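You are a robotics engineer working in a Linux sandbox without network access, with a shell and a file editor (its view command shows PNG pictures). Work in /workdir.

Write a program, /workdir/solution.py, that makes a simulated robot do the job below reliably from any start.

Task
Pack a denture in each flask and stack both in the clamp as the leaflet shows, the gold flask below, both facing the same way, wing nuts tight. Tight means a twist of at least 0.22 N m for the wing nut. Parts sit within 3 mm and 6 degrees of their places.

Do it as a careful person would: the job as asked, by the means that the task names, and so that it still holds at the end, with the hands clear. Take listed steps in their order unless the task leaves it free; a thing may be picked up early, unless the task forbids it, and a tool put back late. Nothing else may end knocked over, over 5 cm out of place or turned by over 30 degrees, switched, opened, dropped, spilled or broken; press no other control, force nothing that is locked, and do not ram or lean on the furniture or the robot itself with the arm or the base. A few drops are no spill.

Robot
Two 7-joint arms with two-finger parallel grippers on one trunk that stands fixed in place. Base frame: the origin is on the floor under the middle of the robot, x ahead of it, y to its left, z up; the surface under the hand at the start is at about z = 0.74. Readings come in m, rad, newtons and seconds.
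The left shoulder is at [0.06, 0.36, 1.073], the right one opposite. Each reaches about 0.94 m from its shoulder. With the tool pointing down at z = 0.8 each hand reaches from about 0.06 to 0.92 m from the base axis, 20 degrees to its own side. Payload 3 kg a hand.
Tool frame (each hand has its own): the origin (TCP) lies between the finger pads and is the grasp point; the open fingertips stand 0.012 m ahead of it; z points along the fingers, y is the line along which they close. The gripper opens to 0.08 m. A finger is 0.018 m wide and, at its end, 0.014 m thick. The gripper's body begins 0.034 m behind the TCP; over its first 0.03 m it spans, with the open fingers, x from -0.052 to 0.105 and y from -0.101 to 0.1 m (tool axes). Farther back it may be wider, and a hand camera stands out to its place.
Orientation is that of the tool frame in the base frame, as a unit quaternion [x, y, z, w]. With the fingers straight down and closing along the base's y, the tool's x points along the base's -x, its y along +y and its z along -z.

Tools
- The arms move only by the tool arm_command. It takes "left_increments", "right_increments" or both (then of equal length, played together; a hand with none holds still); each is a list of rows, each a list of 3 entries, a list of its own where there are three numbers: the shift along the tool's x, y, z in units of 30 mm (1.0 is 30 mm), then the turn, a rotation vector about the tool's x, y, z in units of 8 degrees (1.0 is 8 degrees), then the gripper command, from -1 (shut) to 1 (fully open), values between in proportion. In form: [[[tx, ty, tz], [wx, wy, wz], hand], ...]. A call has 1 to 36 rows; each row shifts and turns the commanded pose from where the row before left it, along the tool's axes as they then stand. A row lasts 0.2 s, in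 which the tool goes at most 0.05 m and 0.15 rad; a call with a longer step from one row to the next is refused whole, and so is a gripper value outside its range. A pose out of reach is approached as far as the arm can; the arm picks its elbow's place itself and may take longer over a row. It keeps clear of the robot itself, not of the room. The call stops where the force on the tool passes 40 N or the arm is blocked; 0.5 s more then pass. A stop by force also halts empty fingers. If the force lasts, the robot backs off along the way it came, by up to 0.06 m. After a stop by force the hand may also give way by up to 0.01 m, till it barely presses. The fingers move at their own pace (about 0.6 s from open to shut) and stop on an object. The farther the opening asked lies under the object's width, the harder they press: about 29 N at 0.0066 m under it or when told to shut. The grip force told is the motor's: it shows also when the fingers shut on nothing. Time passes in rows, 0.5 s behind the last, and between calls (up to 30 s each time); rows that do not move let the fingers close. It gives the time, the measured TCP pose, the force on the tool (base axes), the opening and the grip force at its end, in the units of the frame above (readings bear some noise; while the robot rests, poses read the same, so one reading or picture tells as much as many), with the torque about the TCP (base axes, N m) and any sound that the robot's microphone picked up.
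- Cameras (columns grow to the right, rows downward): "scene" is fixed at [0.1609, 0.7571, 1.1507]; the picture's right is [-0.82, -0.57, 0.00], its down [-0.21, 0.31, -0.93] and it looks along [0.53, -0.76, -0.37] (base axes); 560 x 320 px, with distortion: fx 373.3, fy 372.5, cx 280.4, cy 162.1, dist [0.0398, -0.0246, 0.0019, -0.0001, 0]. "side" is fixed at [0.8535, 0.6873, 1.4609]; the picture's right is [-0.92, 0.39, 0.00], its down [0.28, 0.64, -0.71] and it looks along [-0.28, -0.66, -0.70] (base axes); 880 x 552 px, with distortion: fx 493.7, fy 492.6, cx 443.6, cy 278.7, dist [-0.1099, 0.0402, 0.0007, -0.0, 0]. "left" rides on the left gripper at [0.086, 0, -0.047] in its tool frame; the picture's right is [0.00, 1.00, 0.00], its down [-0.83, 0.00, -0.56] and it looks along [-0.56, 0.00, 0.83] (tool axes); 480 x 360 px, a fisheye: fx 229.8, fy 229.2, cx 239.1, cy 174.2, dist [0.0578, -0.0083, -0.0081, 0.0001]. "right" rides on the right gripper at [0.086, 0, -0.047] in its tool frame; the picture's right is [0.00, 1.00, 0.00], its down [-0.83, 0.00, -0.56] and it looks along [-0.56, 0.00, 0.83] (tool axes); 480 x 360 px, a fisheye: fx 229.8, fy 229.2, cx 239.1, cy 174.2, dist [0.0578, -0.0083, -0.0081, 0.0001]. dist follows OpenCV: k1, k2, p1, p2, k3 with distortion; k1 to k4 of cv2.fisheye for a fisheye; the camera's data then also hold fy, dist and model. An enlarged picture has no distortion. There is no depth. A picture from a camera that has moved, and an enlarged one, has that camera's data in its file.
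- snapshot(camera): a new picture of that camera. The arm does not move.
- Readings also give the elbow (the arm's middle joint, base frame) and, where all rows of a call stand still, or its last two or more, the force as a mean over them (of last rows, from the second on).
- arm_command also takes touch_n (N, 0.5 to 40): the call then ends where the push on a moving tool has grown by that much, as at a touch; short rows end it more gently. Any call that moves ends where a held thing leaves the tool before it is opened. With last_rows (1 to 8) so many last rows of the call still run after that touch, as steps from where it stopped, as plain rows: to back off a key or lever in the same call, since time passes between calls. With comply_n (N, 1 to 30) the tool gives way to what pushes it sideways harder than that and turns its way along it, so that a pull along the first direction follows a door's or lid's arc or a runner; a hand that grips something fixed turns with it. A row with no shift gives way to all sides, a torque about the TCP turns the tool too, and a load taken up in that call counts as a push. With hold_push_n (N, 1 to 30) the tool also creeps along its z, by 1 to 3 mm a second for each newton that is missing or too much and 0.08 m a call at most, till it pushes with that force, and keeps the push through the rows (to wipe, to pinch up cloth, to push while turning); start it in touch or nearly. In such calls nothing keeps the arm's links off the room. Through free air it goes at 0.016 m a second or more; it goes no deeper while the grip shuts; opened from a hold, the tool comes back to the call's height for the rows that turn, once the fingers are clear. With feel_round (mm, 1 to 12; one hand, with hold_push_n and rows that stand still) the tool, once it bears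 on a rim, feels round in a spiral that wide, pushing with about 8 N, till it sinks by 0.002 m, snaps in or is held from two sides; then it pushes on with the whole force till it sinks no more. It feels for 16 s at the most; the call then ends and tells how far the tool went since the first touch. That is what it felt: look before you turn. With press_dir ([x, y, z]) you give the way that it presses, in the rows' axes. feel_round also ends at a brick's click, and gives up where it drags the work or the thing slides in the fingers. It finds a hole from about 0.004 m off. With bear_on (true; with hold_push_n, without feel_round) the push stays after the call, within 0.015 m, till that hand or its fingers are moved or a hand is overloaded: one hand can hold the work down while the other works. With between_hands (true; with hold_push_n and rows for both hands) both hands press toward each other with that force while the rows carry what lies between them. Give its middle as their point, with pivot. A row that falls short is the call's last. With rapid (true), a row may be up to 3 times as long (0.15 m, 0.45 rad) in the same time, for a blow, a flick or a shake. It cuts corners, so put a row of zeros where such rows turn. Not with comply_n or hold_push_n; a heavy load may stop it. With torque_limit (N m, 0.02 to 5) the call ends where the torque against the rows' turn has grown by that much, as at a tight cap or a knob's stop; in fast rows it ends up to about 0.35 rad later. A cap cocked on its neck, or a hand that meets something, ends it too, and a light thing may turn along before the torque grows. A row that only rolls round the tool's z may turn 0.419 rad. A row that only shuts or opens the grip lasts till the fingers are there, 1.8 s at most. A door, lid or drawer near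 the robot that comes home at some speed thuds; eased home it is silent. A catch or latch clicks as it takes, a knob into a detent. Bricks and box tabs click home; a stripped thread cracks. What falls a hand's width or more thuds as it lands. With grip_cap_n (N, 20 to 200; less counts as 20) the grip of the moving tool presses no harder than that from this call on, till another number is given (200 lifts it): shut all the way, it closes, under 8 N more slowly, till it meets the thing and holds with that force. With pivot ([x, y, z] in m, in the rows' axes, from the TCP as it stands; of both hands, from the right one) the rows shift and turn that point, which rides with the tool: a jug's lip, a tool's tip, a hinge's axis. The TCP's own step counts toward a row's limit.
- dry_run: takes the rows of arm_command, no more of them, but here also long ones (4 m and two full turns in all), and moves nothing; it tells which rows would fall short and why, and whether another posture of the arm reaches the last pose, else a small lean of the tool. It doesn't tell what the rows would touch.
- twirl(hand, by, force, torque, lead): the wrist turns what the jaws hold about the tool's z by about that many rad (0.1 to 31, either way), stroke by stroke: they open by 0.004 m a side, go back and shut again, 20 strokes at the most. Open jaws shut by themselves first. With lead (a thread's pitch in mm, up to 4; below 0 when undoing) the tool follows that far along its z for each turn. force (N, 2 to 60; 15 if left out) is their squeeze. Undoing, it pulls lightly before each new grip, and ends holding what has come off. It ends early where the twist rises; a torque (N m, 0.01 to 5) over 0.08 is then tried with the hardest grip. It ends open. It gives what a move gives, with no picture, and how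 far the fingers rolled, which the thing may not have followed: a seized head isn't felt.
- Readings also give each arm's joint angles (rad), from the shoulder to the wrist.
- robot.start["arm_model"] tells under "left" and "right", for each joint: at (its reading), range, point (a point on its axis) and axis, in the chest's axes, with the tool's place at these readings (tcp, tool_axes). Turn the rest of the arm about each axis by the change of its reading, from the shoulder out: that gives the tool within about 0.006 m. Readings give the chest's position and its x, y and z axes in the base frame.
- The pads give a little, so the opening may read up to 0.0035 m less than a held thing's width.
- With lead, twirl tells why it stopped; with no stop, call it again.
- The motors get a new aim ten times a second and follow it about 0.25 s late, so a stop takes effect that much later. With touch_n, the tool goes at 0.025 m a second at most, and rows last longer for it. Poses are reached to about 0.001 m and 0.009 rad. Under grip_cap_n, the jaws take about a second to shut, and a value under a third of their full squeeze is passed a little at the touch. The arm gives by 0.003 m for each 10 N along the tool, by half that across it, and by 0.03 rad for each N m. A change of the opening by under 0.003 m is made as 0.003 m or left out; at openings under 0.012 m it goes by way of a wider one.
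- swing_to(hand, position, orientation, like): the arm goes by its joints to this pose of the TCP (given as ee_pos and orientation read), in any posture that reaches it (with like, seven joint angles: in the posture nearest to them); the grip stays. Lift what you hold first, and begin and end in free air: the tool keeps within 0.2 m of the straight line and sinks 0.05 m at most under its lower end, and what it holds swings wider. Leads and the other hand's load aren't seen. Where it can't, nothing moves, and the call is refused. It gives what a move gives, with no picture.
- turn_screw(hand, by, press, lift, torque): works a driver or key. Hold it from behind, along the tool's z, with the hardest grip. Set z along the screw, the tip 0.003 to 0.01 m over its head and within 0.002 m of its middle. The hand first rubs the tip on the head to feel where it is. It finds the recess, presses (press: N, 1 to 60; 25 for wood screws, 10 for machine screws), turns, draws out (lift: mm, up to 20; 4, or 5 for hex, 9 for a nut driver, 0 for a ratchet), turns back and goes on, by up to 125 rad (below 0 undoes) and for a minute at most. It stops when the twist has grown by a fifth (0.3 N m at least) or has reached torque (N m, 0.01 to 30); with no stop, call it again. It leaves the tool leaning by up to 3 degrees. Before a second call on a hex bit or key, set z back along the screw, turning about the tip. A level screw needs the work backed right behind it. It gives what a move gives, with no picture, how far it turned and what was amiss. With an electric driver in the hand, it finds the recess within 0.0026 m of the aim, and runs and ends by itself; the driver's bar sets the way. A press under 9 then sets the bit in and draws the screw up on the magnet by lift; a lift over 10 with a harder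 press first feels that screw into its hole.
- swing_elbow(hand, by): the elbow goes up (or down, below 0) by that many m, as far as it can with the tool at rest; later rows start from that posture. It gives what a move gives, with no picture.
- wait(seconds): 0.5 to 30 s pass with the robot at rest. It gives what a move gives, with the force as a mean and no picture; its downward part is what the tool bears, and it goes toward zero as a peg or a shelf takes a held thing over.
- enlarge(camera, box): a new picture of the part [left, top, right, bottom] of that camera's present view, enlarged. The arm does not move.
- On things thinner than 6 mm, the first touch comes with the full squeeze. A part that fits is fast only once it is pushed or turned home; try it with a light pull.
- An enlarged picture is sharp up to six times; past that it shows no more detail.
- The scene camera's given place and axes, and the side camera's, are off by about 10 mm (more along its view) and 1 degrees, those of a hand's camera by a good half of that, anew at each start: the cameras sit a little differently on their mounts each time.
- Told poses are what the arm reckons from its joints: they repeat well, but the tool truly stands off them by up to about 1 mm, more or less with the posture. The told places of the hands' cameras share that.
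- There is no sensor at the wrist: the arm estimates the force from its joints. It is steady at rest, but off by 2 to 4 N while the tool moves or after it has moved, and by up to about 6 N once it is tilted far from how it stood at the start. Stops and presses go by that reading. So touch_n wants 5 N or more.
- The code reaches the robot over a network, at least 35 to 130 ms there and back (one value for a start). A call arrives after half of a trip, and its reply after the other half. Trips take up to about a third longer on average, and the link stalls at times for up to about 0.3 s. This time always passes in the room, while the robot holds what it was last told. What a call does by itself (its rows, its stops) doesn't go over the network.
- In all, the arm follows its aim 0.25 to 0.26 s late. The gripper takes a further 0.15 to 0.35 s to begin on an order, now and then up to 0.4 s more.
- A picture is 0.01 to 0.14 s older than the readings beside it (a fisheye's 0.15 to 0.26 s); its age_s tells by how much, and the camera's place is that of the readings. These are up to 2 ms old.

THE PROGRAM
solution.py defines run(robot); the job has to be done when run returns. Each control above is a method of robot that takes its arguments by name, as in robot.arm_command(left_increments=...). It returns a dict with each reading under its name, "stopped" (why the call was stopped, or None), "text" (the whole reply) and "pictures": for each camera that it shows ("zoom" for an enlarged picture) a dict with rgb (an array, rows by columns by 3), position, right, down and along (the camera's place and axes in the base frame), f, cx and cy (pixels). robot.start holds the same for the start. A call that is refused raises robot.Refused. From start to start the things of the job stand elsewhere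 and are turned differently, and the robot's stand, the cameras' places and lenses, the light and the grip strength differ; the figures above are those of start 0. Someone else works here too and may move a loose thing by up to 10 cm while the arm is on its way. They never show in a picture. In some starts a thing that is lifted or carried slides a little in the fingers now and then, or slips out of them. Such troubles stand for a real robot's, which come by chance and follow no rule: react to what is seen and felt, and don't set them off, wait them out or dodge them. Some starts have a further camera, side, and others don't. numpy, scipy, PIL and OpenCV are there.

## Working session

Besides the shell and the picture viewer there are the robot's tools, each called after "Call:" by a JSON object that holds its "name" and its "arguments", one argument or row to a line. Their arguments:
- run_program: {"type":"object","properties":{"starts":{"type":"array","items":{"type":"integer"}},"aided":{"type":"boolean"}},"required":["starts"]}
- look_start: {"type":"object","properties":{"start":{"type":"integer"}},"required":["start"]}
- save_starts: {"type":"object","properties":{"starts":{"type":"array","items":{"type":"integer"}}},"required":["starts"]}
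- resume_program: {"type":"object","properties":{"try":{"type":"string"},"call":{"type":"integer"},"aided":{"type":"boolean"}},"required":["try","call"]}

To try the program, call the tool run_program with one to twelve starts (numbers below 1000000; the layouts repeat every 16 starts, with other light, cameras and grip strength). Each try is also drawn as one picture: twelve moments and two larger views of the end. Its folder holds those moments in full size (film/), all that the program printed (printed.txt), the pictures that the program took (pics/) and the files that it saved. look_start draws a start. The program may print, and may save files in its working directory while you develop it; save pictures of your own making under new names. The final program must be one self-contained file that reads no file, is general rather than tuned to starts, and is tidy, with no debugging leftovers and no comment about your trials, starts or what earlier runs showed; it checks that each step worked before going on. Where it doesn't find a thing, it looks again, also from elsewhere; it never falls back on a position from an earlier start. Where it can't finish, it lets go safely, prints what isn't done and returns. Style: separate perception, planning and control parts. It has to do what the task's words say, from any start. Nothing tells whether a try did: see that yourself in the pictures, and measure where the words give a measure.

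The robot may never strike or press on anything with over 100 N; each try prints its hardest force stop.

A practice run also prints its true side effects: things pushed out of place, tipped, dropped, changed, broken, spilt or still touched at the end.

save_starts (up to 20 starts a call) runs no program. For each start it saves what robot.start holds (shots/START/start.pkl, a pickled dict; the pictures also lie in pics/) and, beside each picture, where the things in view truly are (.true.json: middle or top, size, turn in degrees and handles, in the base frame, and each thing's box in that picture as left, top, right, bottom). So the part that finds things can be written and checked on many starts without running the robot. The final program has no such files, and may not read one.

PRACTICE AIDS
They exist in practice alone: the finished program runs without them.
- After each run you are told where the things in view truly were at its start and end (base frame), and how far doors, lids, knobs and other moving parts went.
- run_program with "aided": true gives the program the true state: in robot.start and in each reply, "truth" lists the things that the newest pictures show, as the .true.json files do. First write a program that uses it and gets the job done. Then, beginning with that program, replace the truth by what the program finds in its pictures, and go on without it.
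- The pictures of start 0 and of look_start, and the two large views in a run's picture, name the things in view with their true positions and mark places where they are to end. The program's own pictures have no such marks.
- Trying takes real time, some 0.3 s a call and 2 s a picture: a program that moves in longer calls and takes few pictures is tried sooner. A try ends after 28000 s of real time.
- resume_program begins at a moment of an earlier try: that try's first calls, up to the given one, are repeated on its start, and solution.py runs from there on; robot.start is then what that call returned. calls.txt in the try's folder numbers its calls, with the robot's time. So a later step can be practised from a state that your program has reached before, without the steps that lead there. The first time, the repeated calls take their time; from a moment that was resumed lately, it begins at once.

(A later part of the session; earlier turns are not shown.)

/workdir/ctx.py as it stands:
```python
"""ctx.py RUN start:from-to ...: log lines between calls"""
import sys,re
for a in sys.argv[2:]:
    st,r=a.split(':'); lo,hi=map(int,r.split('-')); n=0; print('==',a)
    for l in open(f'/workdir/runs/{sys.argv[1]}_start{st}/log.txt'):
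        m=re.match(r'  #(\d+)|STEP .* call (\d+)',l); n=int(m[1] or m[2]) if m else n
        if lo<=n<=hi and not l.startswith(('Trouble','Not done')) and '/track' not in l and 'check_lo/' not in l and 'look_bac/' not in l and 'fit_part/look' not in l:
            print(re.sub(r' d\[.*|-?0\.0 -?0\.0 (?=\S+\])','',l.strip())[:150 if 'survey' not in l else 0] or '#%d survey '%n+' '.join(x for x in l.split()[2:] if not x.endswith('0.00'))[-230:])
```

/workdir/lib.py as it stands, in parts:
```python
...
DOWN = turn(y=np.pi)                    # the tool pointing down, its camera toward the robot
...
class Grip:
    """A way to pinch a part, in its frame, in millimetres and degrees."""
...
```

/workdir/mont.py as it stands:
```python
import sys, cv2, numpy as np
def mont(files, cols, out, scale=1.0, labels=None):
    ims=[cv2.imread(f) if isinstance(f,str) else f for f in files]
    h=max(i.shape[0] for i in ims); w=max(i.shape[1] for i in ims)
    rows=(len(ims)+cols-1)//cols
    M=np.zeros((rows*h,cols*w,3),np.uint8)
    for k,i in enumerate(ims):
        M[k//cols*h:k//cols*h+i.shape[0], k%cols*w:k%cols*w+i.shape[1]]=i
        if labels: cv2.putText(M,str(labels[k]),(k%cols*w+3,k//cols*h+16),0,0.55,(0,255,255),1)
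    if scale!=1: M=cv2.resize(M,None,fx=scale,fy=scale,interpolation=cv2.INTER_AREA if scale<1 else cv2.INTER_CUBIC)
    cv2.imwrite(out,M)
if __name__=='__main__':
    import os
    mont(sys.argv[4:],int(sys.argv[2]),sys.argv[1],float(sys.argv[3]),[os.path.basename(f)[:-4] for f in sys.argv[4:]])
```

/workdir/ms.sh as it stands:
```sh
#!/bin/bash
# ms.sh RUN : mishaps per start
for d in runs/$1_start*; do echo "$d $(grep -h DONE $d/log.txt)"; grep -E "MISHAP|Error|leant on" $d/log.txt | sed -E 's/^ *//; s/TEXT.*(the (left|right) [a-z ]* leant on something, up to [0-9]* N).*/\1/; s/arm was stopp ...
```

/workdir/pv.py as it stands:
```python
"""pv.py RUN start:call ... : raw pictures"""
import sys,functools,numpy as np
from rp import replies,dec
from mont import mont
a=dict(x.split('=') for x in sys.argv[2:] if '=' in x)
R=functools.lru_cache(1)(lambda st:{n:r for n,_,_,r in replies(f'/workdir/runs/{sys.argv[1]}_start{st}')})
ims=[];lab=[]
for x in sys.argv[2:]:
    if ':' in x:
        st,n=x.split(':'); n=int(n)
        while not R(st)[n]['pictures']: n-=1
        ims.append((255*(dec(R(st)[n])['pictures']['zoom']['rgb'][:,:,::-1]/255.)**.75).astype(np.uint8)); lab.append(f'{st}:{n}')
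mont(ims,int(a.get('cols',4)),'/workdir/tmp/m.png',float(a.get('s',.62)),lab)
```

Call:
{"name": "run_program", "arguments": {
  "starts": [44,47,45,41,36,32,33,35,37,40,42,43]
}}

```text
start 44: the program ran to its end; ended at 1587 s after 1041 calls; force stops 2, the hardest at 40 N; side effects: none; picture: runs/028_start44/film.png
truly, at the start (base frame, m): flask clamp middle [0.607, 0.075, 0.843], turned -90.0 degrees; gold flask bottom middle [0.467, 0.249, 0.756], turned -107.0 degrees; knock-out disc middle [0.825, 0.343, 0.747], turned 96.0 degrees; plaster mould middle [0.459, 0.372, 0.754], turned 80.0 degrees; upper denture middle [0.744, 0.233, 0.748], turned -71.0 degrees; gold flask top middle [0.651, 0.223, 0.758], turned -90.0 degrees; gold flask lid middle [0.668, 0.358, 0.749], turned -91.0 degrees; silver flask bottom middle [0.402, -0.05, 0.756], turned -18.0 degrees; knock-out disc middle [0.733, -0.255, 0.747], turned -20.0 degrees; plaster mould middle [0.471, -0.219, 0.754], turned -177.0 degrees; upper denture middle [0.775, -0.148, 0.748], turned -106.0 degrees; silver flask top middle [0.572, -0.08, 0.758], turned -107.0 degrees; silver flask lid middle [0.626, -0.299, 0.749], turned -168.0 degrees; pressure bar middle [0.707, 0.07, 0.746], turned -87.0 degrees; red spring middle [0.815, 0.397, 0.751], turned 20.0 degrees; thick washer middle [0.483, 0.064, 0.743], turned -2.0 degrees
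truly, at the end (base frame, m): flask clamp middle [0.607, 0.075, 0.843], turned -90.0 degrees; gold flask bottom middle [0.607, 0.075, 0.77], turned 90.0 degrees; knock-out disc middle [0.607, 0.076, 0.769], turned 72.0 degrees; plaster mould middle [0.606, 0.075, 0.781], turned 90.0 degrees; upper denture middle [0.605, 0.075, 0.795], turned 90.0 degrees; gold flask top middle [0.606, 0.075, 0.799], turned 90.0 degrees; gold flask lid middle [0.606, 0.075, 0.82], turned 90.0 degrees; silver flask bottom middle [0.606, 0.075, 0.838], turned 90.0 degrees; knock-out disc middle [0.605, 0.075, 0.837], turned 11.0 degrees; plaster mould middle [0.605, 0.074, 0.849], turned 90.0 degrees; upper denture middle [0.604, 0.075, 0.863], turned 90.0 degrees; silver flask top middle [0.606, 0.074, 0.867], turned 90.0 degrees; silver flask lid middle [0.606, 0.074, 0.888], turned 90.0 degrees; pressure bar middle [0.607, 0.075, 0.895], turned 90.0 degrees; red spring middle [0.606, 0.014, 0.912], turned 79.0 degrees; thick washer middle [0.607, 0.013, 0.927], turned -135.0 degrees
Both flasks are packed and clamped, and the wing nuts are tight.

start 47: the program ran to its end; ended at 2470 s after 1630 calls; force stops 0; side effects: none; picture: runs/028_start47/film.png
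truly, at the start (base frame, m): flask clamp middle [0.649, 0.022, 0.843], turned -97.0 degrees; gold flask bottom middle [0.511, 0.035, 0.756], turned -59.0 degrees; knock-out disc middle [0.842, 0.222, 0.747], turned 93.0 degrees; plaster mould middle [0.459, 0.224, 0.754], turned -156.0 degrees; upper denture middle [0.59, 0.236, 0.748], turned 13.0 degrees; gold flask top middle [0.723, 0.175, 0.758], turned -93.0 degrees; gold flask lid middle [0.76, 0.311, 0.749], turned -96.0 degrees; silver flask bottom middle [0.554, -0.144, 0.756], turned -89.0 degrees; knock-out disc middle [0.805, -0.301, 0.747], turned 56.0 degrees; plaster mould middle [0.566, -0.302, 0.754], turned 107.0 degrees; upper denture middle [0.815, -0.198, 0.748], turned 87.0 degrees; silver flask top middle [0.681, -0.168, 0.758], turned -109.0 degrees; silver flask lid middle [0.692, -0.347, 0.749], turned 116.0 degrees; pressure bar middle [0.756, 0.013, 0.746], turned -91.0 degrees; red spring middle [0.783, -0.137, 0.751], turned -135.0 degrees; thick washer middle [0.885, 0.276, 0.743], turned -172.0 degrees
truly, at the end (base frame, m): flask clamp middle [0.649, 0.023, 0.843], turned -96.0 degrees; gold flask bottom middle [0.649, 0.023, 0.77], turned -96.0 degrees; knock-out disc middle [0.649, 0.024, 0.769], turned 54.0 degrees; plaster mould middle [0.649, 0.024, 0.781], turned -96.0 degrees; upper denture middle [0.651, 0.024, 0.863], turned -97.0 degrees; gold flask top middle [0.649, 0.023, 0.799], turned -96.0 degrees; gold flask lid middle [0.65, 0.023, 0.82], turned -96.0 degrees; silver flask bottom middle [0.65, 0.023, 0.838], turned -96.0 degrees; knock-out disc middle [0.651, 0.023, 0.837], turned 20.0 degrees; plaster mould middle [0.65, 0.024, 0.849], turned -96.0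 degrees; upper denture middle [0.65, 0.024, 0.795], turned -96.0 degrees; silver flask top middle [0.65, 0.023, 0.867], turned -96.0 degrees; silver flask lid middle [0.65, 0.023, 0.888], turned -96.0 degrees; pressure bar middle [0.649, 0.023, 0.895], turned -97.0 degrees; red spring middle [0.656, 0.085, 0.913], turned -149.0 degrees; thick washer middle [0.656, 0.085, 0.927], turned -26.0 degrees
Both flasks are packed and clamped, and the wing nuts are tight.

start 45: the program ran to its end; ended at 2066 s after 1240 calls; force stops 1, the hardest at 40 N; side effects: none; picture: runs/028_start45/film.png
truly, at the start (base frame, m): flask clamp middle [0.651, 0.022, 0.843], turned -92.0 degrees; gold flask bottom middle [0.537, 0.201, 0.756], turned -99.0 degrees; knock-out disc middle [0.84, 0.316, 0.747], turned 51.0 degrees; plaster mould middle [0.523, 0.34, 0.754], turned 112.0 degrees; upper denture middle [0.798, 0.156, 0.748], turned -82.0 degrees; gold flask top middle [0.711, 0.173, 0.758], turned -89.0 degrees; gold flask lid middle [0.7, 0.299, 0.749], turned 116.0 degrees; silver flask bottom middle [0.511, -0.171, 0.756], turned 139.0 degrees; knock-out disc middle [0.843, -0.274, 0.747], turned 75.0 degrees; plaster mould middle [0.556, -0.319, 0.754], turned 97.0 degrees; upper denture middle [0.809, -0.175, 0.748], turned 141.0 degrees; silver flask top middle [0.691, -0.156, 0.758], turned -119.0 degrees; silver flask lid middle [0.672, -0.364, 0.749], turned -107.0 degrees; pressure bar middle [0.747, 0.015, 0.746], turned -90.0 degrees; red spring middle [0.855, 0.081, 0.761], turned -90.0 degrees; thick washer middle [0.793, 0.08, 0.751], turned 81.0 degrees
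truly, at the end (base frame, m): flask clamp middle [0.651, 0.022, 0.843], turned -92.0 degrees; gold flask bottom middle [0.651, 0.022, 0.77], turned 88.0 degrees; knock-out disc middle [0.652, 0.022, 0.769], turned 82.0 degrees; plaster mould middle [0.652, 0.022, 0.781], turned 87.0 degrees; upper denture middle [0.651, 0.021, 0.795], turned 88.0 degrees; gold flask top middle [0.651, 0.022, 0.799], turned 88.0 degrees; gold flask lid middle [0.651, 0.022, 0.82], turned 88.0 degrees; silver flask bottom middle [0.651, 0.022, 0.838], turned 88.0 degrees; knock-out disc middle [0.65, 0.022, 0.837], turned -132.0 degrees; plaster mould middle [0.651, 0.021, 0.849], turned 89.0 degrees; upper denture middle [0.65, 0.022, 0.863], turned 89.0 degrees; silver flask top middle [0.651, 0.022, 0.866], turned 88.0 degrees; silver flask lid middle [0.651, 0.022, 0.888], turned 88.0 degrees; pressure bar middle [0.651, 0.022, 0.895], turned 87.0 degrees; red spring middle [0.649, -0.04, 0.912], turned -160.0 degrees; thick washer middle [0.648, -0.04, 0.927], turned 70.0 degrees
Both flasks are packed and clamped, and the wing nuts are tight.

start 41: the program ran to its end; ended at 1692 s after 1096 calls; force stops 0; side effects: none; picture: runs/028_start41/film.png
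truly, at the start (base frame, m): flask clamp middle [0.595, 0.078, 0.843], turned -91.0 degrees; gold flask bottom middle [0.483, 0.24, 0.756], turned -116.0 degrees; knock-out disc middle [0.786, 0.412, 0.747], turned -174.0 degrees; plaster mould middle [0.431, 0.371, 0.754], turned -158.0 degrees; upper denture middle [0.723, 0.207, 0.748], turned -2.0 degrees; gold flask top middle [0.609, 0.233, 0.758], turned -102.0 degrees; gold flask lid middle [0.656, 0.36, 0.749], turned -91.0 degrees; silver flask bottom middle [0.562, -0.088, 0.756], turned -83.0 degrees; knock-out disc middle [0.746, -0.233, 0.747], turned 91.0 degrees; plaster mould middle [0.505, -0.207, 0.754], turned 87.0 degrees; upper denture middle [0.43, 0.028, 0.748], turned 106.0 degrees; silver flask top middle [0.676, -0.083, 0.758], turned -97.0 degrees; silver flask lid middle [0.615, -0.212, 0.749], turned 104.0 degrees; pressure bar middle [0.692, 0.076, 0.746], turned -87.0 degrees; red spring middle [0.771, 0.354, 0.751], turned 69.0 degrees; thick washer middle [0.78, 0.134, 0.753], turned -44.0 degrees
truly, at the end (base frame, m): flask clamp middle [0.595, 0.078, 0.843], turned -91.0 degrees; gold flask bottom middle [0.595, 0.077, 0.77], turned 89.0 degrees; knock-out disc middle [0.595, 0.077, 0.769], turned 145.0 degrees; plaster mould middle [0.595, 0.077, 0.781], turned 89.0 degrees; upper denture middle [0.594, 0.077, 0.795], turned 89.0 degrees; gold flask top middle [0.595, 0.077, 0.799], turned 88.0 degrees; gold flask lid middle [0.595, 0.077, 0.82], turned 89.0 degrees; silver flask bottom middle [0.594, 0.078, 0.838], turned 89.0 degrees; knock-out disc middle [0.594, 0.078, 0.837], turned 59.0 degrees; plaster mould middle [0.594, 0.078, 0.849], turned 89.0 degrees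; upper denture middle [0.592, 0.078, 0.863], turned 90.0 degrees; silver flask top middle [0.594, 0.078, 0.866], turned 89.0 degrees; silver flask lid middle [0.594, 0.078, 0.888], turned 89.0 degrees; pressure bar middle [0.594, 0.078, 0.895], turned 89.0 degrees; red spring middle [0.596, 0.14, 0.912], turned 57.0 degrees; thick washer middle [0.593, 0.016, 0.927], turned 110.0 degrees
Both flasks are packed and clamped, and the wing nuts are tight.

start 36: the program ran to its end; ended at 1221 s after 913 calls; force stops 0; side effects: none; picture: runs/028_start36/film.png
truly, at the start (base frame, m): flask clamp middle [0.609, 0.057, 0.843], turned -90.0 degrees; gold flask bottom middle [0.429, 0.184, 0.756], turned 75.0 degrees; knock-out disc middle [0.781, 0.338, 0.747], turned 115.0 degrees; plaster mould middle [0.398, 0.322, 0.754], turned -36.0 degrees; upper denture middle [0.551, 0.323, 0.748], turned -20.0 degrees; gold flask top middle [0.742, 0.23, 0.758], turned -76.0 degrees; gold flask lid middle [0.684, 0.362, 0.749], turned -85.0 degrees; silver flask bottom middle [0.556, -0.14, 0.756], turned 168.0 degrees; knock-out disc middle [0.773, -0.19, 0.747], turned -80.0 degrees; plaster mould middle [0.521, -0.277, 0.754], turned -131.0 degrees; upper denture middle [0.625, -0.322, 0.748], turned 84.0 degrees; silver flask top middle [0.675, -0.104, 0.758], turned -91.0 degrees; silver flask lid middle [0.669, -0.219, 0.749], turned -90.0 degrees; pressure bar middle [0.704, 0.05, 0.746], turned -92.0 degrees; red spring middle [0.777, 0.417, 0.751], turned -71.0 degrees; thick washer middle [0.79, -0.175, 0.747], turned 130.0 degrees
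truly, at the end (base frame, m): flask clamp middle [0.609, 0.057, 0.843], turned -90.0 degrees; gold flask bottom middle [0.609, 0.057, 0.77], turned 90.0 degrees; knock-out disc middle [0.61, 0.057, 0.769], turned 77.0 degrees; plaster mould middle [0.61, 0.056, 0.781], turned 90.0 degrees; upper denture middle [0.609, 0.056, 0.795], turned 90.0 degrees; gold flask top middle [0.704, 0.087, 0.771], turned 35.0 degrees; gold flask lid middle [0.684, 0.362, 0.749], turned -85.0 degrees; silver flask bottom middle [0.556, -0.14, 0.756], turned 168.0 degrees; knock-out disc middle [0.773, -0.19, 0.747], turned -80.0 degrees; plaster mould middle [0.521, -0.277, 0.754], turned -131.0 degrees; upper denture middle [0.625, -0.322, 0.748], turned 84.0 degrees; silver flask top middle [0.675, -0.104, 0.758], turned -91.0 degrees; silver flask lid middle [0.669, -0.219, 0.749], turned -90.0 degrees; pressure bar middle [0.704, 0.05, 0.746], turned -92.0 degrees; red spring middle [0.777, 0.417, 0.751], turned -71.0 degrees; thick washer middle [0.79, -0.175, 0.747], turned 130.0 degrees
Not done: fit the gold flask top, fit the gold flask lid, fit the silver flask bottom, fit the knock-out disc, fit the plaster mould, fit the denture, fit the silver flask top, fit the silver flask li

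start 32: the program ran to its end; ended at 1520 s after 983 calls; force stops 0; side effects: none; picture: runs/028_start32/film.png
truly, at the start (base frame, m): flask clamp middle [0.586, 0.057, 0.843], turned 84.0 degrees; gold flask bottom middle [0.439, 0.233, 0.756], turned 153.0 degrees; knock-out disc middle [0.812, 0.337, 0.747], turned 4.0 degrees; plaster mould middle [0.502, 0.373, 0.754], turned 21.0 degrees; upper denture middle [0.774, 0.229, 0.748], turned -136.0 degrees; gold flask top middle [0.657, 0.234, 0.758], turned -95.0 degrees; gold flask lid middle [0.688, 0.35, 0.749], turned -92.0 degrees; silver flask bottom middle [0.442, -0.052, 0.756], turned -81.0 degrees; knock-out disc middle [0.76, -0.261, 0.747], turned -63.0 degrees; plaster mould middle [0.478, -0.218, 0.754], turned -45.0 degrees; upper denture middle [0.78, -0.113, 0.748], turned -83.0 degrees; silver flask top middle [0.689, -0.121, 0.758], turned -85.0 degrees; silver flask lid middle [0.649, -0.299, 0.749], turned 94.0 degrees; pressure bar middle [0.688, 0.085, 0.746], turned -91.0 degrees; red spring middle [0.775, 0.136, 0.761], turned -177.0 degrees; thick washer middle [0.735, 0.051, 0.743], turned -135.0 degrees
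truly, at the end (base frame, m): flask clamp middle [0.586, 0.057, 0.843], turned 83.0 degrees; gold flask bottom middle [0.587, 0.057, 0.77], turned 83.0 degrees; knock-out disc middle [0.586, 0.057, 0.769], turned 24.0 degrees; plaster mould middle [0.587, 0.057, 0.781], turned 84.0 degrees; upper denture middle [0.586, 0.057, 0.795], turned 83.0 degrees; gold flask top middle [0.587, 0.057, 0.799], turned 83.0 degrees; gold flask lid middle [0.587, 0.057, 0.82], turned 83.0 degrees; silver flask bottom middle [0.588, 0.058, 0.838], turned 84.0 degrees; knock-out disc middle [0.588, 0.058, 0.837], turned -105.0 degrees; plaster mould middle [0.588, 0.058, 0.849], turned 84.0 degrees; upper denture middle [0.587, 0.058, 0.863], turned 84.0 degrees; silver flask top middle [0.587, 0.057, 0.866], turned 83.0 degrees; silver flask lid middle [0.587, 0.057, 0.888], turned 83.0 degrees; pressure bar middle [0.587, 0.057, 0.895], turned -97.0 degrees; red spring middle [0.578, -0.004, 0.912], turned -174.0 degrees; thick washer middle [0.594, 0.119, 0.927], turned 13.0 degrees
Both flasks are packed and clamped, and the wing nuts are tight.

start 33: the program ran to its end; ended at 1597 s after 1055 calls; force stops 0; side effects: none; picture: runs/028_start33/film.png
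truly, at the start (base frame, m): flask clamp middle [0.594, 0.011, 0.843], turned -94.0 degrees; gold flask bottom middle [0.459, 0.148, 0.756], turned -94.0 degrees; knock-out disc middle [0.783, 0.154, 0.747], turned 22.0 degrees; plaster mould middle [0.486, 0.332, 0.754], turned -72.0 degrees; upper denture middle [0.83, 0.344, 0.748], turned 9.0 degrees; gold flask top middle [0.669, 0.177, 0.758], turned -90.0 degrees; gold flask lid middle [0.656, 0.294, 0.749], turned 168.0 degrees; silver flask bottom middle [0.438, 0.024, 0.756], turned -67.0 degrees; knock-out disc middle [0.606, -0.211, 0.747], turned -130.0 degrees; plaster mould middle [0.451, -0.135, 0.754], turned -82.0 degrees; upper denture middle [0.762, -0.154, 0.748], turned 170.0 degrees; silver flask top middle [0.485, -0.298, 0.758], turned -101.0 degrees; silver flask lid middle [0.734, -0.402, 0.749], turned -91.0 degrees; pressure bar middle [0.697, 0.015, 0.746], turned -90.0 degrees; red spring middle [0.521, -0.121, 0.751], turned -159.0 degrees; thick washer middle [0.523, -0.195, 0.743], turned -50.0 degrees
truly, at the end (base frame, m): flask clamp middle [0.594, 0.011, 0.843], turned -94.0 degrees; gold flask bottom middle [0.594, 0.011, 0.77], turned -94.0 degrees; knock-out disc middle [0.595, 0.01, 0.769], turned -113.0 degrees; plaster mould middle [0.594, 0.01, 0.781], turned -94.0 degrees; upper denture middle [0.596, 0.01, 0.795], turned -94.0 degrees; gold flask top middle [0.595, 0.011, 0.799], turned -94.0 degrees; gold flask lid middle [0.595, 0.011, 0.82], turned -94.0 degrees; silver flask bottom middle [0.596, 0.011, 0.838], turned -94.0 degrees; knock-out disc middle [0.596, 0.01, 0.837], turned -169.0 degrees; plaster mould middle [0.596, 0.011, 0.848], turned -94.0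 degrees; upper denture middle [0.597, 0.011, 0.863], turned -94.0 degrees; silver flask top middle [0.595, 0.01, 0.866], turned -94.0 degrees; silver flask lid middle [0.595, 0.01, 0.888], turned -94.0 degrees; pressure bar middle [0.595, 0.01, 0.895], turned -94.0 degrees; red spring middle [0.599, 0.072, 0.912], turned -160.0 degrees; thick washer middle [0.589, -0.051, 0.927], turned 38.0 degrees
Both flasks are packed and clamped, and the wing nuts are tight.

start 35: the program ran to its end; ended at 1274 s after 890 calls; force stops 0; side effects: none; picture: runs/028_start35/film.png
truly, at the start (base frame, m): flask clamp middle [0.511, 0.094, 0.843], turned -4.0 degrees; gold flask bottom middle [0.393, 0.231, 0.756], turned -30.0 degrees; knock-out disc middle [0.794, 0.323, 0.747], turned -10.0 degrees; plaster mould middle [0.566, 0.397, 0.754], turned 64.0 degrees; upper denture middle [0.798, 0.226, 0.748], turned -89.0 degrees; gold flask top middle [0.668, 0.228, 0.758], turned -87.0 degrees; gold flask lid middle [0.544, 0.254, 0.749], turned 49.0 degrees; silver flask bottom middle [0.503, -0.066, 0.756], turned 110.0 degrees; knock-out disc middle [0.525, -0.298, 0.747], turned 123.0 degrees; plaster mould middle [0.384, -0.238, 0.754], turned 39.0 degrees; upper denture middle [0.791, -0.148, 0.748], turned -21.0 degrees; silver flask top middle [0.661, -0.102, 0.758], turned -103.0 degrees; silver flask lid middle [0.679, -0.264, 0.749], turned -100.0 degrees; pressure bar middle [0.697, 0.065, 0.746], turned -90.0 degrees; red spring middle [0.617, -0.015, 0.751], turned 33.0 degrees; thick washer middle [0.665, 0.325, 0.743], turned 107.0 degrees
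truly, at the end (base frame, m): flask clamp middle [0.511, 0.094, 0.843], turned -4.0 degrees; gold flask bottom middle [0.512, 0.094, 0.77], turned -4.0 degrees; knock-out disc middle [0.512, 0.093, 0.769], turned 164.0 degrees; plaster mould middle [0.512, 0.094, 0.781], turned -4.0 degrees; upper denture middle [0.513, 0.094, 0.795], turned -4.0 degrees; gold flask top middle [0.622, 0.306, 0.762], turned -148.0 degrees; gold flask lid middle [0.532, 0.248, 0.749], turned 45.0 degrees; silver flask bottom middle [0.503, -0.066, 0.756], turned 110.0 degrees; knock-out disc middle [0.525, -0.298, 0.747], turned 123.0 degrees; plaster mould middle [0.384, -0.238, 0.754], turned 39.0 degrees; upper denture middle [0.791, -0.148, 0.748], turned -21.0 degrees; silver flask top middle [0.661, -0.102, 0.758], turned -103.0 degrees; silver flask lid middle [0.679, -0.264, 0.749], turned -100.0 degrees; pressure bar middle [0.697, 0.065, 0.746], turned -90.0 degrees; red spring middle [0.617, -0.015, 0.751], turned 33.0 degrees; thick washer middle [0.596, 0.342, 0.743], turned -108.0 degrees
Not done: fit the gold flask top, fit the gold flask lid, fit the silver flask bottom, fit the knock-out disc, fit the plaster mould, fit the denture, fit the silver flask top, fit the silver flask li

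start 37: the program ran to its end; ended at 1703 s after 1130 calls; force stops 1, the hardest at 40 N; side effects: none; picture: runs/028_start37/film.png
truly, at the start (base frame, m): flask clamp middle [0.595, -0.035, 0.843], turned -90.0 degrees; gold flask bottom middle [0.554, 0.119, 0.756], turned 167.0 degrees; knock-out disc middle [0.815, 0.329, 0.747], turned -127.0 degrees; plaster mould middle [0.415, 0.229, 0.754], turned 10.0 degrees; upper denture middle [0.763, 0.218, 0.748], turned 170.0 degrees; gold flask top middle [0.669, 0.127, 0.758], turned -90.0 degrees; gold flask lid middle [0.596, 0.267, 0.749], turned 4.0 degrees; silver flask bottom middle [0.464, -0.172, 0.756], turned -80.0 degrees; knock-out disc middle [0.809, -0.301, 0.747], turned -112.0 degrees; plaster mould middle [0.49, -0.307, 0.754], turned -140.0 degrees; upper denture middle [0.7, -0.242, 0.748], turned -158.0 degrees; silver flask top middle [0.435, -0.046, 0.758], turned -6.0 degrees; silver flask lid middle [0.612, -0.351, 0.749], turned -7.0 degrees; pressure bar middle [0.692, -0.058, 0.746], turned 86.0 degrees; red spring middle [0.751, 0.131, 0.751], turned -120.0 degrees; thick washer middle [0.831, -0.3, 0.747], turned -122.0 degrees
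truly, at the end (base frame, m): flask clamp middle [0.595, -0.035, 0.843], turned -90.0 degrees; gold flask bottom middle [0.595, -0.035, 0.77], turned 90.0 degrees; knock-out disc middle [0.595, -0.035, 0.769], turned 174.0 degrees; plaster mould middle [0.595, -0.035, 0.781], turned 90.0 degrees; upper denture middle [0.594, -0.035, 0.795], turned 90.0 degrees; gold flask top middle [0.595, -0.035, 0.799], turned 90.0 degrees; gold flask lid middle [0.595, -0.035, 0.82], turned 90.0 degrees; silver flask bottom middle [0.595, -0.035, 0.838], turned 90.0 degrees; knock-out disc middle [0.595, -0.036, 0.837], turned -80.0 degrees; plaster mould middle [0.595, -0.035, 0.849], turned 90.0 degrees; upper denture middle [0.595, -0.035, 0.863], turned 90.0 degrees; silver flask top middle [0.595, -0.035, 0.866], turned 90.0 degrees; silver flask lid middle [0.595, -0.035, 0.888], turned 91.0 degrees; pressure bar middle [0.595, -0.035, 0.895], turned 90.0 degrees; red spring middle [0.595, -0.097, 0.912], turned -131.0 degrees; thick washer middle [0.594, -0.097, 0.927], turned 118.0 degrees
Both flasks are packed and clamped, and the wing nuts are tight.

start 40: the program ran to its end; ended at 1858 s after 1216 calls; force stops 0; side effects: none; picture: runs/028_start40/film.png
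truly, at the start (base frame, m): flask clamp middle [0.577, -0.002, 0.843], turned 1.0 degrees; gold flask bottom middle [0.528, 0.143, 0.756], turned -91.0 degrees; knock-out disc middle [0.827, 0.234, 0.747], turned -110.0 degrees; plaster mould middle [0.576, 0.276, 0.754], turned -162.0 degrees; upper denture middle [0.826, 0.16, 0.748], turned -99.0 degrees; gold flask top middle [0.682, 0.14, 0.758], turned -91.0 degrees; gold flask lid middle [0.735, 0.258, 0.749], turned -88.0 degrees; silver flask bottom middle [0.473, -0.14, 0.756], turned 44.0 degrees; knock-out disc middle [0.722, -0.356, 0.747], turned -90.0 degrees; plaster mould middle [0.52, -0.31, 0.754], turned -28.0 degrees; upper denture middle [0.846, -0.193, 0.748], turned -98.0 degrees; silver flask top middle [0.71, -0.185, 0.758], turned 171.0 degrees; silver flask lid middle [0.826, -0.414, 0.749], turned 42.0 degrees; pressure bar middle [0.732, -0.032, 0.746], turned -104.0 degrees; red spring middle [0.817, -0.101, 0.761], turned -60.0 degrees; thick washer middle [0.573, -0.119, 0.743], turned 71.0 degrees
truly, at the end (base frame, m): flask clamp middle [0.577, -0.002, 0.843], turned 0.0 degrees; gold flask bottom middle [0.577, -0.003, 0.77], turned 0.0 degrees; knock-out disc middle [0.578, -0.003, 0.769], turned 79.0 degrees; plaster mould middle [0.577, -0.002, 0.781], turned 0.0 degrees; upper denture middle [0.577, -0.001, 0.795], turned 0.0 degrees; gold flask top middle [0.577, -0.003, 0.799], turned 1.0 degrees; gold flask lid middle [0.577, -0.002, 0.82], turned 1.0 degrees; silver flask bottom middle [0.577, -0.002, 0.838], turned 1.0 degrees; knock-out disc middle [0.577, -0.002, 0.837], turned -155.0 degrees; plaster mould middle [0.576, -0.002, 0.848], turned 1.0 degrees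; upper denture middle [0.576, -0.001, 0.863], turned 2.0 degrees; silver flask top middle [0.577, -0.002, 0.866], turned 2.0 degrees; silver flask lid middle [0.577, -0.003, 0.888], turned 1.0 degrees; pressure bar middle [0.577, -0.003, 0.895], turned 0.0 degrees; red spring middle [0.639, -0.003, 0.912], turned -36.0 degrees; thick washer middle [0.515, -0.003, 0.927], turned -18.0 degrees
Both flasks are packed and clamped, and the wing nuts are tight.

start 42: the program ran to its end; ended at 1687 s after 1142 calls; force stops 1, the hardest at 40 N; side effects: none; picture: runs/028_start42/film.png
truly, at the start (base frame, m): flask clamp middle [0.55, 0.056, 0.843], turned -32.0 degrees; gold flask bottom middle [0.511, 0.249, 0.756], turned -90.0 degrees; knock-out disc middle [0.823, 0.346, 0.747], turned -102.0 degrees; plaster mould middle [0.528, 0.414, 0.754], turned 22.0 degrees; upper denture middle [0.822, 0.226, 0.748], turned -87.0 degrees; gold flask top middle [0.695, 0.229, 0.758], turned -75.0 degrees; gold flask lid middle [0.659, 0.359, 0.749], turned 92.0 degrees; silver flask bottom middle [0.597, -0.095, 0.756], turned -92.0 degrees; knock-out disc middle [0.511, -0.322, 0.747], turned -156.0 degrees; plaster mould middle [0.405, -0.167, 0.754], turned -121.0 degrees; upper denture middle [0.823, -0.11, 0.748], turned -72.0 degrees; silver flask top middle [0.704, -0.109, 0.758], turned -91.0 degrees; silver flask lid middle [0.762, -0.256, 0.749], turned -21.0 degrees; pressure bar middle [0.753, 0.056, 0.746], turned -93.0 degrees; red spring middle [0.74, 0.359, 0.751], turned 159.0 degrees; thick washer middle [0.864, -0.27, 0.743], turned -160.0 degrees
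truly, at the end (base frame, m): flask clamp middle [0.55, 0.056, 0.843], turned -33.0 degrees; gold flask bottom middle [0.55, 0.056, 0.77], turned -33.0 degrees; knock-out disc middle [0.55, 0.056, 0.769], turned 76.0 degrees; plaster mould middle [0.55, 0.056, 0.781], turned -33.0 degrees; upper denture middle [0.55, 0.057, 0.795], turned -33.0 degrees; gold flask top middle [0.549, 0.057, 0.799], turned -33.0 degrees; gold flask lid middle [0.549, 0.057, 0.82], turned -32.0 degrees; silver flask bottom middle [0.55, 0.058, 0.838], turned -32.0 degrees; knock-out disc middle [0.55, 0.058, 0.837], turned 108.0 degrees; plaster mould middle [0.55, 0.058, 0.849], turned -32.0 degrees; upper denture middle [0.551, 0.059, 0.863], turned -32.0 degrees; silver flask top middle [0.55, 0.057, 0.866], turned -32.0 degrees; silver flask lid middle [0.55, 0.057, 0.888], turned -33.0 degrees; pressure bar middle [0.55, 0.057, 0.895], turned 147.0 degrees; red spring middle [0.497, 0.089, 0.912], turned 149.0 degrees; thick washer middle [0.498, 0.09, 0.927], turned -129.0 degrees
Both flasks are packed and clamped, and the wing nuts are tight.

start 43: the program ran to its end; ended at 1803 s after 1200 calls; force stops 0; side effects: none; picture: runs/028_start43/film.png
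truly, at the start (base frame, m): flask clamp middle [0.52, 0.047, 0.843], turned -3.0 degrees; gold flask bottom middle [0.483, 0.211, 0.756], turned -101.0 degrees; knock-out disc middle [0.707, 0.188, 0.747], turned 22.0 degrees; plaster mould middle [0.559, 0.341, 0.754], turned 161.0 degrees; upper denture middle [0.825, 0.339, 0.748], turned -160.0 degrees; gold flask top middle [0.6, 0.216, 0.758], turned -84.0 degrees; gold flask lid middle [0.687, 0.341, 0.749], turned -92.0 degrees; silver flask bottom middle [0.454, -0.081, 0.756], turned 10.0 degrees; knock-out disc middle [0.571, -0.082, 0.747], turned 169.0 degrees; plaster mould middle [0.51, -0.242, 0.754], turned -118.0 degrees; upper denture middle [0.792, -0.211, 0.748], turned 75.0 degrees; silver flask top middle [0.664, -0.092, 0.758], turned -96.0 degrees; silver flask lid middle [0.642, -0.231, 0.749], turned 115.0 degrees; pressure bar middle [0.655, 0.054, 0.746], turned -95.0 degrees; red spring middle [0.559, 0.141, 0.751], turned -176.0 degrees; thick washer middle [0.753, -0.037, 0.743], turned -152.0 degrees
truly, at the end (base frame, m): flask clamp middle [0.52, 0.047, 0.843], turned -3.0 degrees; gold flask bottom middle [0.52, 0.047, 0.77], turned -2.0 degrees; knock-out disc middle [0.52, 0.047, 0.769], turned -99.0 degrees; plaster mould middle [0.52, 0.047, 0.781], turned -1.0 degrees; upper denture middle [0.52, 0.048, 0.795], turned -1.0 degrees; gold flask top middle [0.52, 0.048, 0.799], turned 0.0 degrees; gold flask lid middle [0.521, 0.048, 0.82], turned 0.0 degrees; silver flask bottom middle [0.521, 0.048, 0.838], turned -1.0 degrees; knock-out disc middle [0.521, 0.049, 0.837], turned 107.0 degrees; plaster mould middle [0.521, 0.048, 0.849], turned 0.0 degrees; upper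 denture middle [0.521, 0.049, 0.863], turned 0.0 degrees; silver flask top middle [0.521, 0.048, 0.866], turned -1.0 degrees; silver flask lid middle [0.521, 0.048, 0.888], turned -1.0 degrees; pressure bar middle [0.52, 0.048, 0.895], turned 177.0 degrees; red spring middle [0.582, 0.044, 0.912], turned 154.0 degrees; thick washer middle [0.458, 0.051, 0.927], turned -153.0 degrees
Both flasks are packed and clamped, and the wing nuts are tight.
```

```bash
cd /workdir; ./ms.sh 028
```

```text
runs/028_start32 DONE t=1515 cpu=144 mishaps 0
runs/028_start33 DONE t=1594 cpu=171 mishaps 1
   the washer isn't where it was: #640
runs/028_start35 
   the denture slipped out of the fingers: #209
   the flask top slipped out of the fingers: #281
   the washer isn't where it was: #368
   something is in the way of the left hand: #455
   something is in the way of the flask top: #541
   something is in the way of the left hand: #628
   the washer isn't where it was: #714
   something is in the way of the left hand: #801 #888
runs/028_start36 
   the plaster mould isn't where it was: #165
   the flask top slipped out of the fingers: #319
   the flask top isn't where it was: #404 #488
   something is in the way of the flask top: #573
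   the flask top isn't where it was: #657 #739
   something is in the way of the flask top: #829
   the flask top isn't where it was: #911
runs/028_start37 DONE t=1700 cpu=208 mishaps 2
   the washer isn't where it was: #671 #693
runs/028_start40 DONE t=1853 cpu=187 mishaps 3
   something is in the way of the left hand: #117
   the flask bottom slipped out of the fingers: #122
   the flask lid slipped out of the fingers: #419
runs/028_start41 DONE t=1689 cpu=201 mishaps 1
   something is in the way of the flask top: #249
runs/028_start42 DONE t=1684 cpu=151 mishaps 2
   the left camera doesn't show the fingers: #30
   no spring in sight: #604
runs/028_start43 DONE t=1798 cpu=202 mishaps 2
   no wing nut in sight: #729 #812
runs/028_start44 DONE t=1583 cpu=153 mishaps 1
   the fingers missed the plaster mould: #169
runs/028_start45 DONE t=2063 cpu=332 mishaps 4
   the left 4 (left hand): the force on the tool passed its limit at 40 N (the readings are fro: #106
   the plaster mould slipped out of the fingers: #192
   the washer slipped out of the fingers: #712 #735
runs/028_start47 DONE t=2466 cpu=418 mishaps 7
   the denture slipped out of the fingers: #213
   something is in the way of the right hand: #322
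   the left arm can't reach its goal: #484 #485
   the flask lid slipped out of the fingers: #575
   the fingers missed the knock-out disc: #728
   no spring in sight: #1085
```

```bash
cd /workdir; python ctx.py 028 35:262-372 36:296-410; python pv.py 028 35:272 35:279 35:285 35:287 35:362 35:368 36:309 36:317 36:323 36:325 36:402 36:404 s=.55
```

```text
== 35:262-372
#263 lower 1.8 F[-1.5 -0.3  1.7]
#264 open_to 64.9 gap 64.6 N 0 F[-1. -0.  2.] [510.4 97.2 800.9|0.1 -0.1 -35.0]
#268 => look_bac 0.80* 0.80 0.76 [513.7 94.2 787.0|-4.0]
STEP 4 flask top call 268 t=396 cpu=94
pick flask top [669.8 228.6 740.0|-86.9] left lean 0 cost 2.6 ((0, 38.6, 32.5), 90) -> [0.0 -38.6 40.8|0.0]
#272 => track 0.89* 0.89 [669.4 227.8 741.9|-0.0 0.1 -87.4]
#274 => track 0.85* 0.85 [669.2 227.8 741.4|-0.0 -0.1 -87.6]
#277 open_to 0.0 gap 6.5 N 21 F[-1. -0.  2.] [707.8 228.9 780.8|-0.4 0.1 87.7]
#280 => check_lo 0.81* 0.81 [0.3 -38.6 40.6|0.1 -0.4 -0.2]
#280 => check_lo 0.81* 0.81 [0.3 -38.6 40.6|0.1 -0.4 -0.2]
#281 STOP stopped in row 4 (left hand): the held thing left the tool; the commanded pose is now the measured one
#281 TEXT ' 0.0001, -0.0001], [-0.0001, 1.0, 0.0], [0.0001, 0.0, 1.0]]\nheard: thud\nstopped in row 4 (left hand): the held thing left the tool; the c
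#281 MISHAP the flask top slipped out of the fingers
#282 open_to 8.0 gap 8.2 N 0 F[-0. -0.  0.] [707.4 229.7 1006.6|-0.4 0.1 87.7]
#287 inspect/fit_anyh TOP 0.09 [661.8 237.2 753.0|30.1]
#287 inspect/fit_anyh TOP 0.12 [658.3 229.3 753.0|15.3 28.0 40.7]
#360 survey ,-237)0.37 bar(769,68)0.50 bar(516,126)0.48 bar(877,-50)0.45 bar(804,68)0.40 spring(959,171)0.36 spring(968,233)0.35 nut(667,446)0.39 nut(670,490)0.36 washer(924,196)0.54 washer(718,481)0.40 washer(717,504)0.35 washer(926,143)0.47
STEP 4 flask top call 360 t=492 cpu=133
#365 inspect/fit_anyh WASHER 0.55 [598.0 343.3 741.3|-0.9]
#365 inspect/fit_anyh WASHER 0.60 [598.1 343.0 741.3|-0.4 2.5 -2.0]
pick washer [598.0 343.3 740.0|-0.9] left lean 10 cost 12.0 ((0, 0, 3.5), 30) -> [5.9 0.0 15.1|9.9 0.0 -120.0]
#368 => track 0.31* 0.00 [596.9 348.6 740.0|-2.4]
#368 MISHAP the washer isn't where it was
== 36:296-410
#301 lower 1.4 F[-0.7  0.2  1.2]
#302 open_to 64.9 gap 65.1 N 0 F[-1.  0.  1.] [607.4 60.3 800.8|0.1 0.0 -51.0]
#306 => look_bac 0.79* 0.79 0.76 [610.3 56.5 787.0|90.1]
STEP 4 flask top call 306 t=418 cpu=100
pick flask top [742.6 230.7 740.0|-76.0] left lean 10 cost 9.3 ((0, -38.6, 32.5), 90) -> [-9.1 -38.6 41.0|9.9 0.0 -180.0]
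#310 => track 0.85* 0.86 [742.4 231.1 740.5|-0.0 -0.1 -76.0]
#312 => track 0.85* 0.86 [742.5 231.5 740.4|0.0 0.1 -76.1]
#315 open_to 0.0 gap 6.5 N 31 F[-1.  1.  2.] [705.5 220.2 782.6|2.3 -9.5 -104.0]
#318 => check_lo 0.61 0.84* [-7.9 -37.7 43.0|9.0 -1.9 178.6]
#318 => check_lo 0.61 0.84* [-7.9 -37.7 43.0|9.0 -1.9 178.6]
#319 STOP stopped in row 3 (left hand): the held thing left the tool; the commanded pose is now the measured one
#319 MISHAP the flask top slipped out of the fingers
#320 open_to 8.0 gap 8.0 N 0 F[-2.  2.  1.] [704.4 219.9 965.6|2.2 -9.6 -104.1]
#325 inspect/fit_anyh TOP 0.18 [772.7 219.9 771.4|-91.3]
#325 inspect/fit_anyh TOP 0.23 [779.1 224.8 781.8|-23.3 -12.7 -86.0]
#398 survey 680,-101)0.47 lid(691,469)0.38 bar(579,58)0.67 bar(704,49)0.54 bar(803,64)0.38 bar(910,-17)0.36 spring(968,263)0.39 spring(962,191)0.36 nut(666,446)0.37 washer(611,6)0.48 washer(918,206)0.58 washer(855,143)0.57 washer(921,161)0.45
STEP 4 flask top call 398 t=514 cpu=138
pick flask top [705.3 86.1 740.0|-144.8] left lean 10 cost 4.3 ((0, 38.6, 32.5), 90) -> [-9.1 38.6 41.0|9.9 0.0 -180.0]
#402 => track 0.50* 0.46 [705.9 87.7 737.0|-145.4]
#404 => track 0.41* 0.40 [706.7 88.1 740.8|-144.8]
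#404 MISHAP the flask top isn't where it was
#409 inspect/fit_anyh TOP 0.86 [703.6 86.4 752.9|-144.7]
```

View /workdir/tmp/m.png

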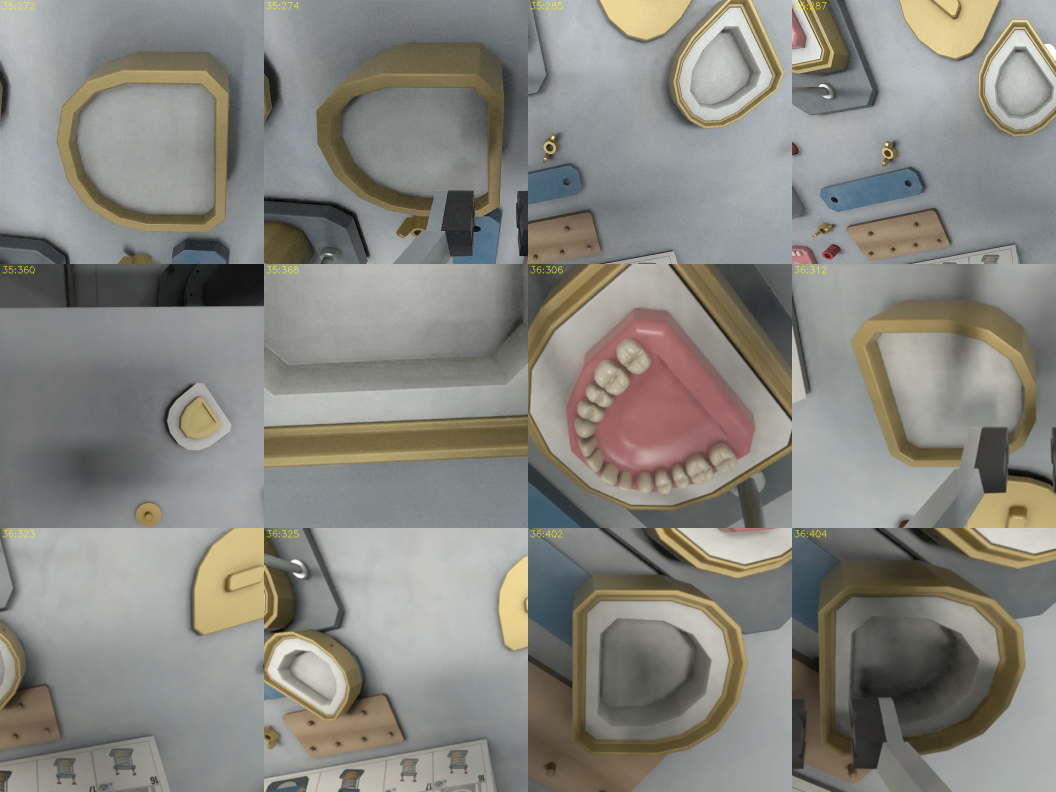

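```bash
cd /workdir
python ctx.py 028 33:628-650 37:660-700 40:105-130 41:243-256 42:0-45 44:160-176 | cut -c1-140
```

```text
== 33:628-650
#631 => look_bac 0.89* 0.90 0.74 [589.6 -51.0 924.3|90.0]
STEP 16 washer call 631 t=829 cpu=129
#636 inspect/fit_anyh WASHER 0.42 [743.6 -23.4 740.8|7.5]
#636 inspect/fit_anyh WASHER 0.79 [747.2 -23.5 743.9|-44.1 -0.0 -9.3]
pick washer [747.1 -23.5 748.8|-44.1 -0.0 0.1] right lean 0 cost 13.0 ((0, 0, 3.5), 90) -> [3.8 0.0 13.3|43.9 0.0 0.0]
#638 => track 0.81* 0.39 [747.3 -24.4 752.6|-45.5 -0.2 -1.5]
#640 => track 0.43* 0.27 [745.1 -24.8 751.6|-47.2 -6.0 0.6]
#640 MISHAP the washer isn't where it was
#645 inspect/fit_anyh WASHER 0.45 [741.0 -26.8 750.4|-2.5]
#645 inspect/fit_anyh WASHER 0.53 [742.3 -26.6 756.6|-34.9 -6.6 -1.8]
STEP 16 washer call 645 t=854 cpu=139
#649 inspect/fit_anyh WASHER 0.51 [745.6 -24.4 741.6|-6.1]
#649 inspect/fit_anyh WASHER 0.80 [748.1 -24.6 744.1|-44.3 0.2 9.1]
pick washer [748.0 -24.6 748.8|-44.3 0.2 -0.2] right lean 1 cost 15.8 ((0, 0, 3.5), 90) -> [2.7 0.0 13.3|-43.9 0.0 -180.0]
== 37:660-700
#663 => look_bac 0.90* 0.91 0.90 [594.7 -96.9 923.9|0.0]
STEP 16 washer call 663 t=908 cpu=135
#668 inspect/fit_anyh WASHER 0.31 [669.9 431.0 743.9|-3.9]
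#668 inspect/fit_anyh WASHER 0.46 [672.5 431.8 740.6|-53.3 -0.1 7.2]
pick washer [672.5 431.8 750.9|-53.3 -0.1 0.1] left lean 19 cost 26.6 ((0, 0, 3.5), 90) -> [-3.8 0.0 13.9|-43.9 0.0 -180.0]
#671 => track 0.13* 0.07 [680.9 436.9 747.9|-52.4 1.7 -0.0]
#671 MISHAP the washer isn't where it was
#676 inspect/fit_anyh WASHER 0.33 [669.8 430.2 743.8|-3.7]
#676 inspect/fit_anyh WASHER 0.48 [672.2 431.1 742.8|-54.4 0.9 -4.5]
STEP 16 washer call 676 t=947 cpu=157
#680 inspect/fit_anyh WASHER 0.31 [670.4 429.8 742.7|1.3]
#680 inspect/fit_anyh WASHER 0.43 [666.3 430.5 740.9|35.6 -9.2 0.6]
#684 inspect/fit_anyh WASHER 0.56 [713.2 429.8 761.6|2.2]
#684 inspect/fit_anyh WASHER 0.52 [712.9 430.3 762.5|-2.5 -3.1 4.5]
#688 inspect/fit_anyh WASHER 0.17 [721.4 387.9 745.2|-5.4]
#688 inspect/fit_anyh WASHER 0.50 [727.0 393.3 748.9|55.5 0.0 -0.1]
#693 => track 0.14* 0.12 [726.0 392.1 753.0|56.4 3.3 -171.7]
#693 MISHAP the washer isn't where it was
#694 open_to 8.0 gap 8.0 N 0 F[-1. -0.  0.] [705.8 407.0 812.1|-20.9 -21.2 120.1]
#699 inspect/fit_anyh WASHER 0.23 [718.1 385.5 764.8|-6.5]
#699 inspect/fit_anyh WASHER 0.55 [724.6 394.3 758.9|55.7 -0.1 -0.3]
== 40:105-130
#105 open_to 0.0 gap 6.9 N 41 F[1. 1. 5.] [542.7 99.0 772.1|-33.0 1.0 1.3]
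#108 => check_lo 0.64* 0.66 [-6.7 42.1 37.4|33.0 0.8 -90.8]
#108 => check_lo 0.64* 0.66 [-6.7 42.1 37.4|33.0 0.8 -90.8]
#113 => check_lo 0.61 0.68* [-8.8 41.2 38.2|35.4 2.5 -90.7]
#113 => check_lo 0.61 0.68* [-8.8 41.2 38.2|35.4 2.5 -90.7]
#114 => track 0.56* 0.56 [576.6 -2.5 739.8|0.9]
#117 MISHAP something is in the way of the left hand
#119 => check_lo 0.65* 0.65 [-8.8 41.2 38.2|35.3 2.5 -90.8]
#119 => check_lo 0.65* 0.65 [-8.8 41.2 38.2|35.3 2.5 -90.8]
#122 STOP stopped in row 6 (left hand): the held thing left the tool; the commanded pose is now the measured one
#122 TEXT ' 0.0, 0.0001], [0.0, 1.0, -0.0001], [-0.0001, 0.0001, 1.0]]\nheard: thud\nstopped in row 6 (left hand): the held thing left the t
#122 MISHAP the flask bottom slipped out of the fingers
#123 open_to 8.0 gap 7.9 N 0 F[-1.  3.  5.] [382.9 236.0 897.5|-30.3 17.5 29.9]
#128 inspect/fit_anyh BOTTOM 0.89 [406.0 309.1 736.9|-126.2]
== 41:243-256
#245 => track 0.87* 0.87 [609.5 233.1 740.9|-0.0 -0.1 -102.0]
#247 => track 0.84* 0.86 [610.1 233.3 741.4|0.0 0.1 -101.8]
#249 MISHAP something is in the way of the flask top
#254 inspect/fit_anyh TOP 0.14 [608.6 209.0 737.6|179.9]
#254 inspect/fit_anyh TOP 0.13 [615.6 214.2 751.8|-25.2 -8.1 -175.1]
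== 42:0-45
#30 MISHAP the left camera doesn't show the fingers
#32 open_to 20.0 gap 20.4 N 0 F[-2. -1.  0.] [360.1 220.0 1059.8|-43.9 -0.3 0.1]
#33 open_to 20.0 gap 20.4 N 0 F[-2. -1.  0.] [360.1 220.0 1059.8|-43.9 -0.3 0.1]
#36 open_to 80.0 gap 79.5 N 0 F[-2. -1.  0.] [360.1 220.0 1059.8|-43.9 -0.3 0.1]
#37 open_to 80.0 gap 79.5 N 0 F[-2. -1.  0.] [360.1 220.0 1059.8|-43.9 -0.3 0.1]
#41 open_to 20.0 gap 20.4 N 0 F[-1.  1. -1.] [360.1 219.7 1060.4|-32.9 0.2 -0.1]
#42 open_to 20.0 gap 20.4 N 0 F[-1.  1. -1.] [360.1 219.7 1060.4|-32.9 0.2 -0.1]
#45 open_to 80.0 gap 79.9 N 0 F[-1.  1. -1.] [360.1 219.7 1060.4|-32.9 0.2 -0.1]
== 44:160-176
#160 => look_bac 0.88* 0.68 0.47 [606.7 75.1 763.4|-90.7]
STEP 2 plaster mould call 160 t=198 cpu=52
pick plaster mould [459.1 372.0 740.0|80.0] left lean 0 cost 2.8 ((-3.9, 3.2, 23.5), -50.7) -> [1.0 4.9 32.1|140.7]
#164 => track 0.93* 0.93 [459.9 371.7 741.9|79.9]
#166 => track 0.94* 0.94 [459.7 372.0 741.4|79.9]
#169 STOP stopped in row 1 (left hand): the force on the tool passed its limit at 40 N (the readings are from after the
#169 open_to 0.0 gap 63.6 N 0 F[ 0. -2. -0.] [456.2 369.0 772.8|0.1 -0.1 61.0]
#169 MISHAP the fingers missed the plaster mould
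#170 open_to 71.6 gap 71.6 N 0 F[ 0. -2. -0.] [456.1 369.0 772.7|0.1 -0.1 61.0]
#175 inspect/fit_anyh MOULD 0.90 [460.1 372.4 741.0|80.0]
STEP 2 plaster mould call 175 t=218 cpu=53
pick plaster mould [460.1 372.5 740.0|80.0] left lean 0 cost 2.9 ((3.9, 3.2, 23.5), 50.7) -> [-1.0 4.9 32.1|-140.7]
```

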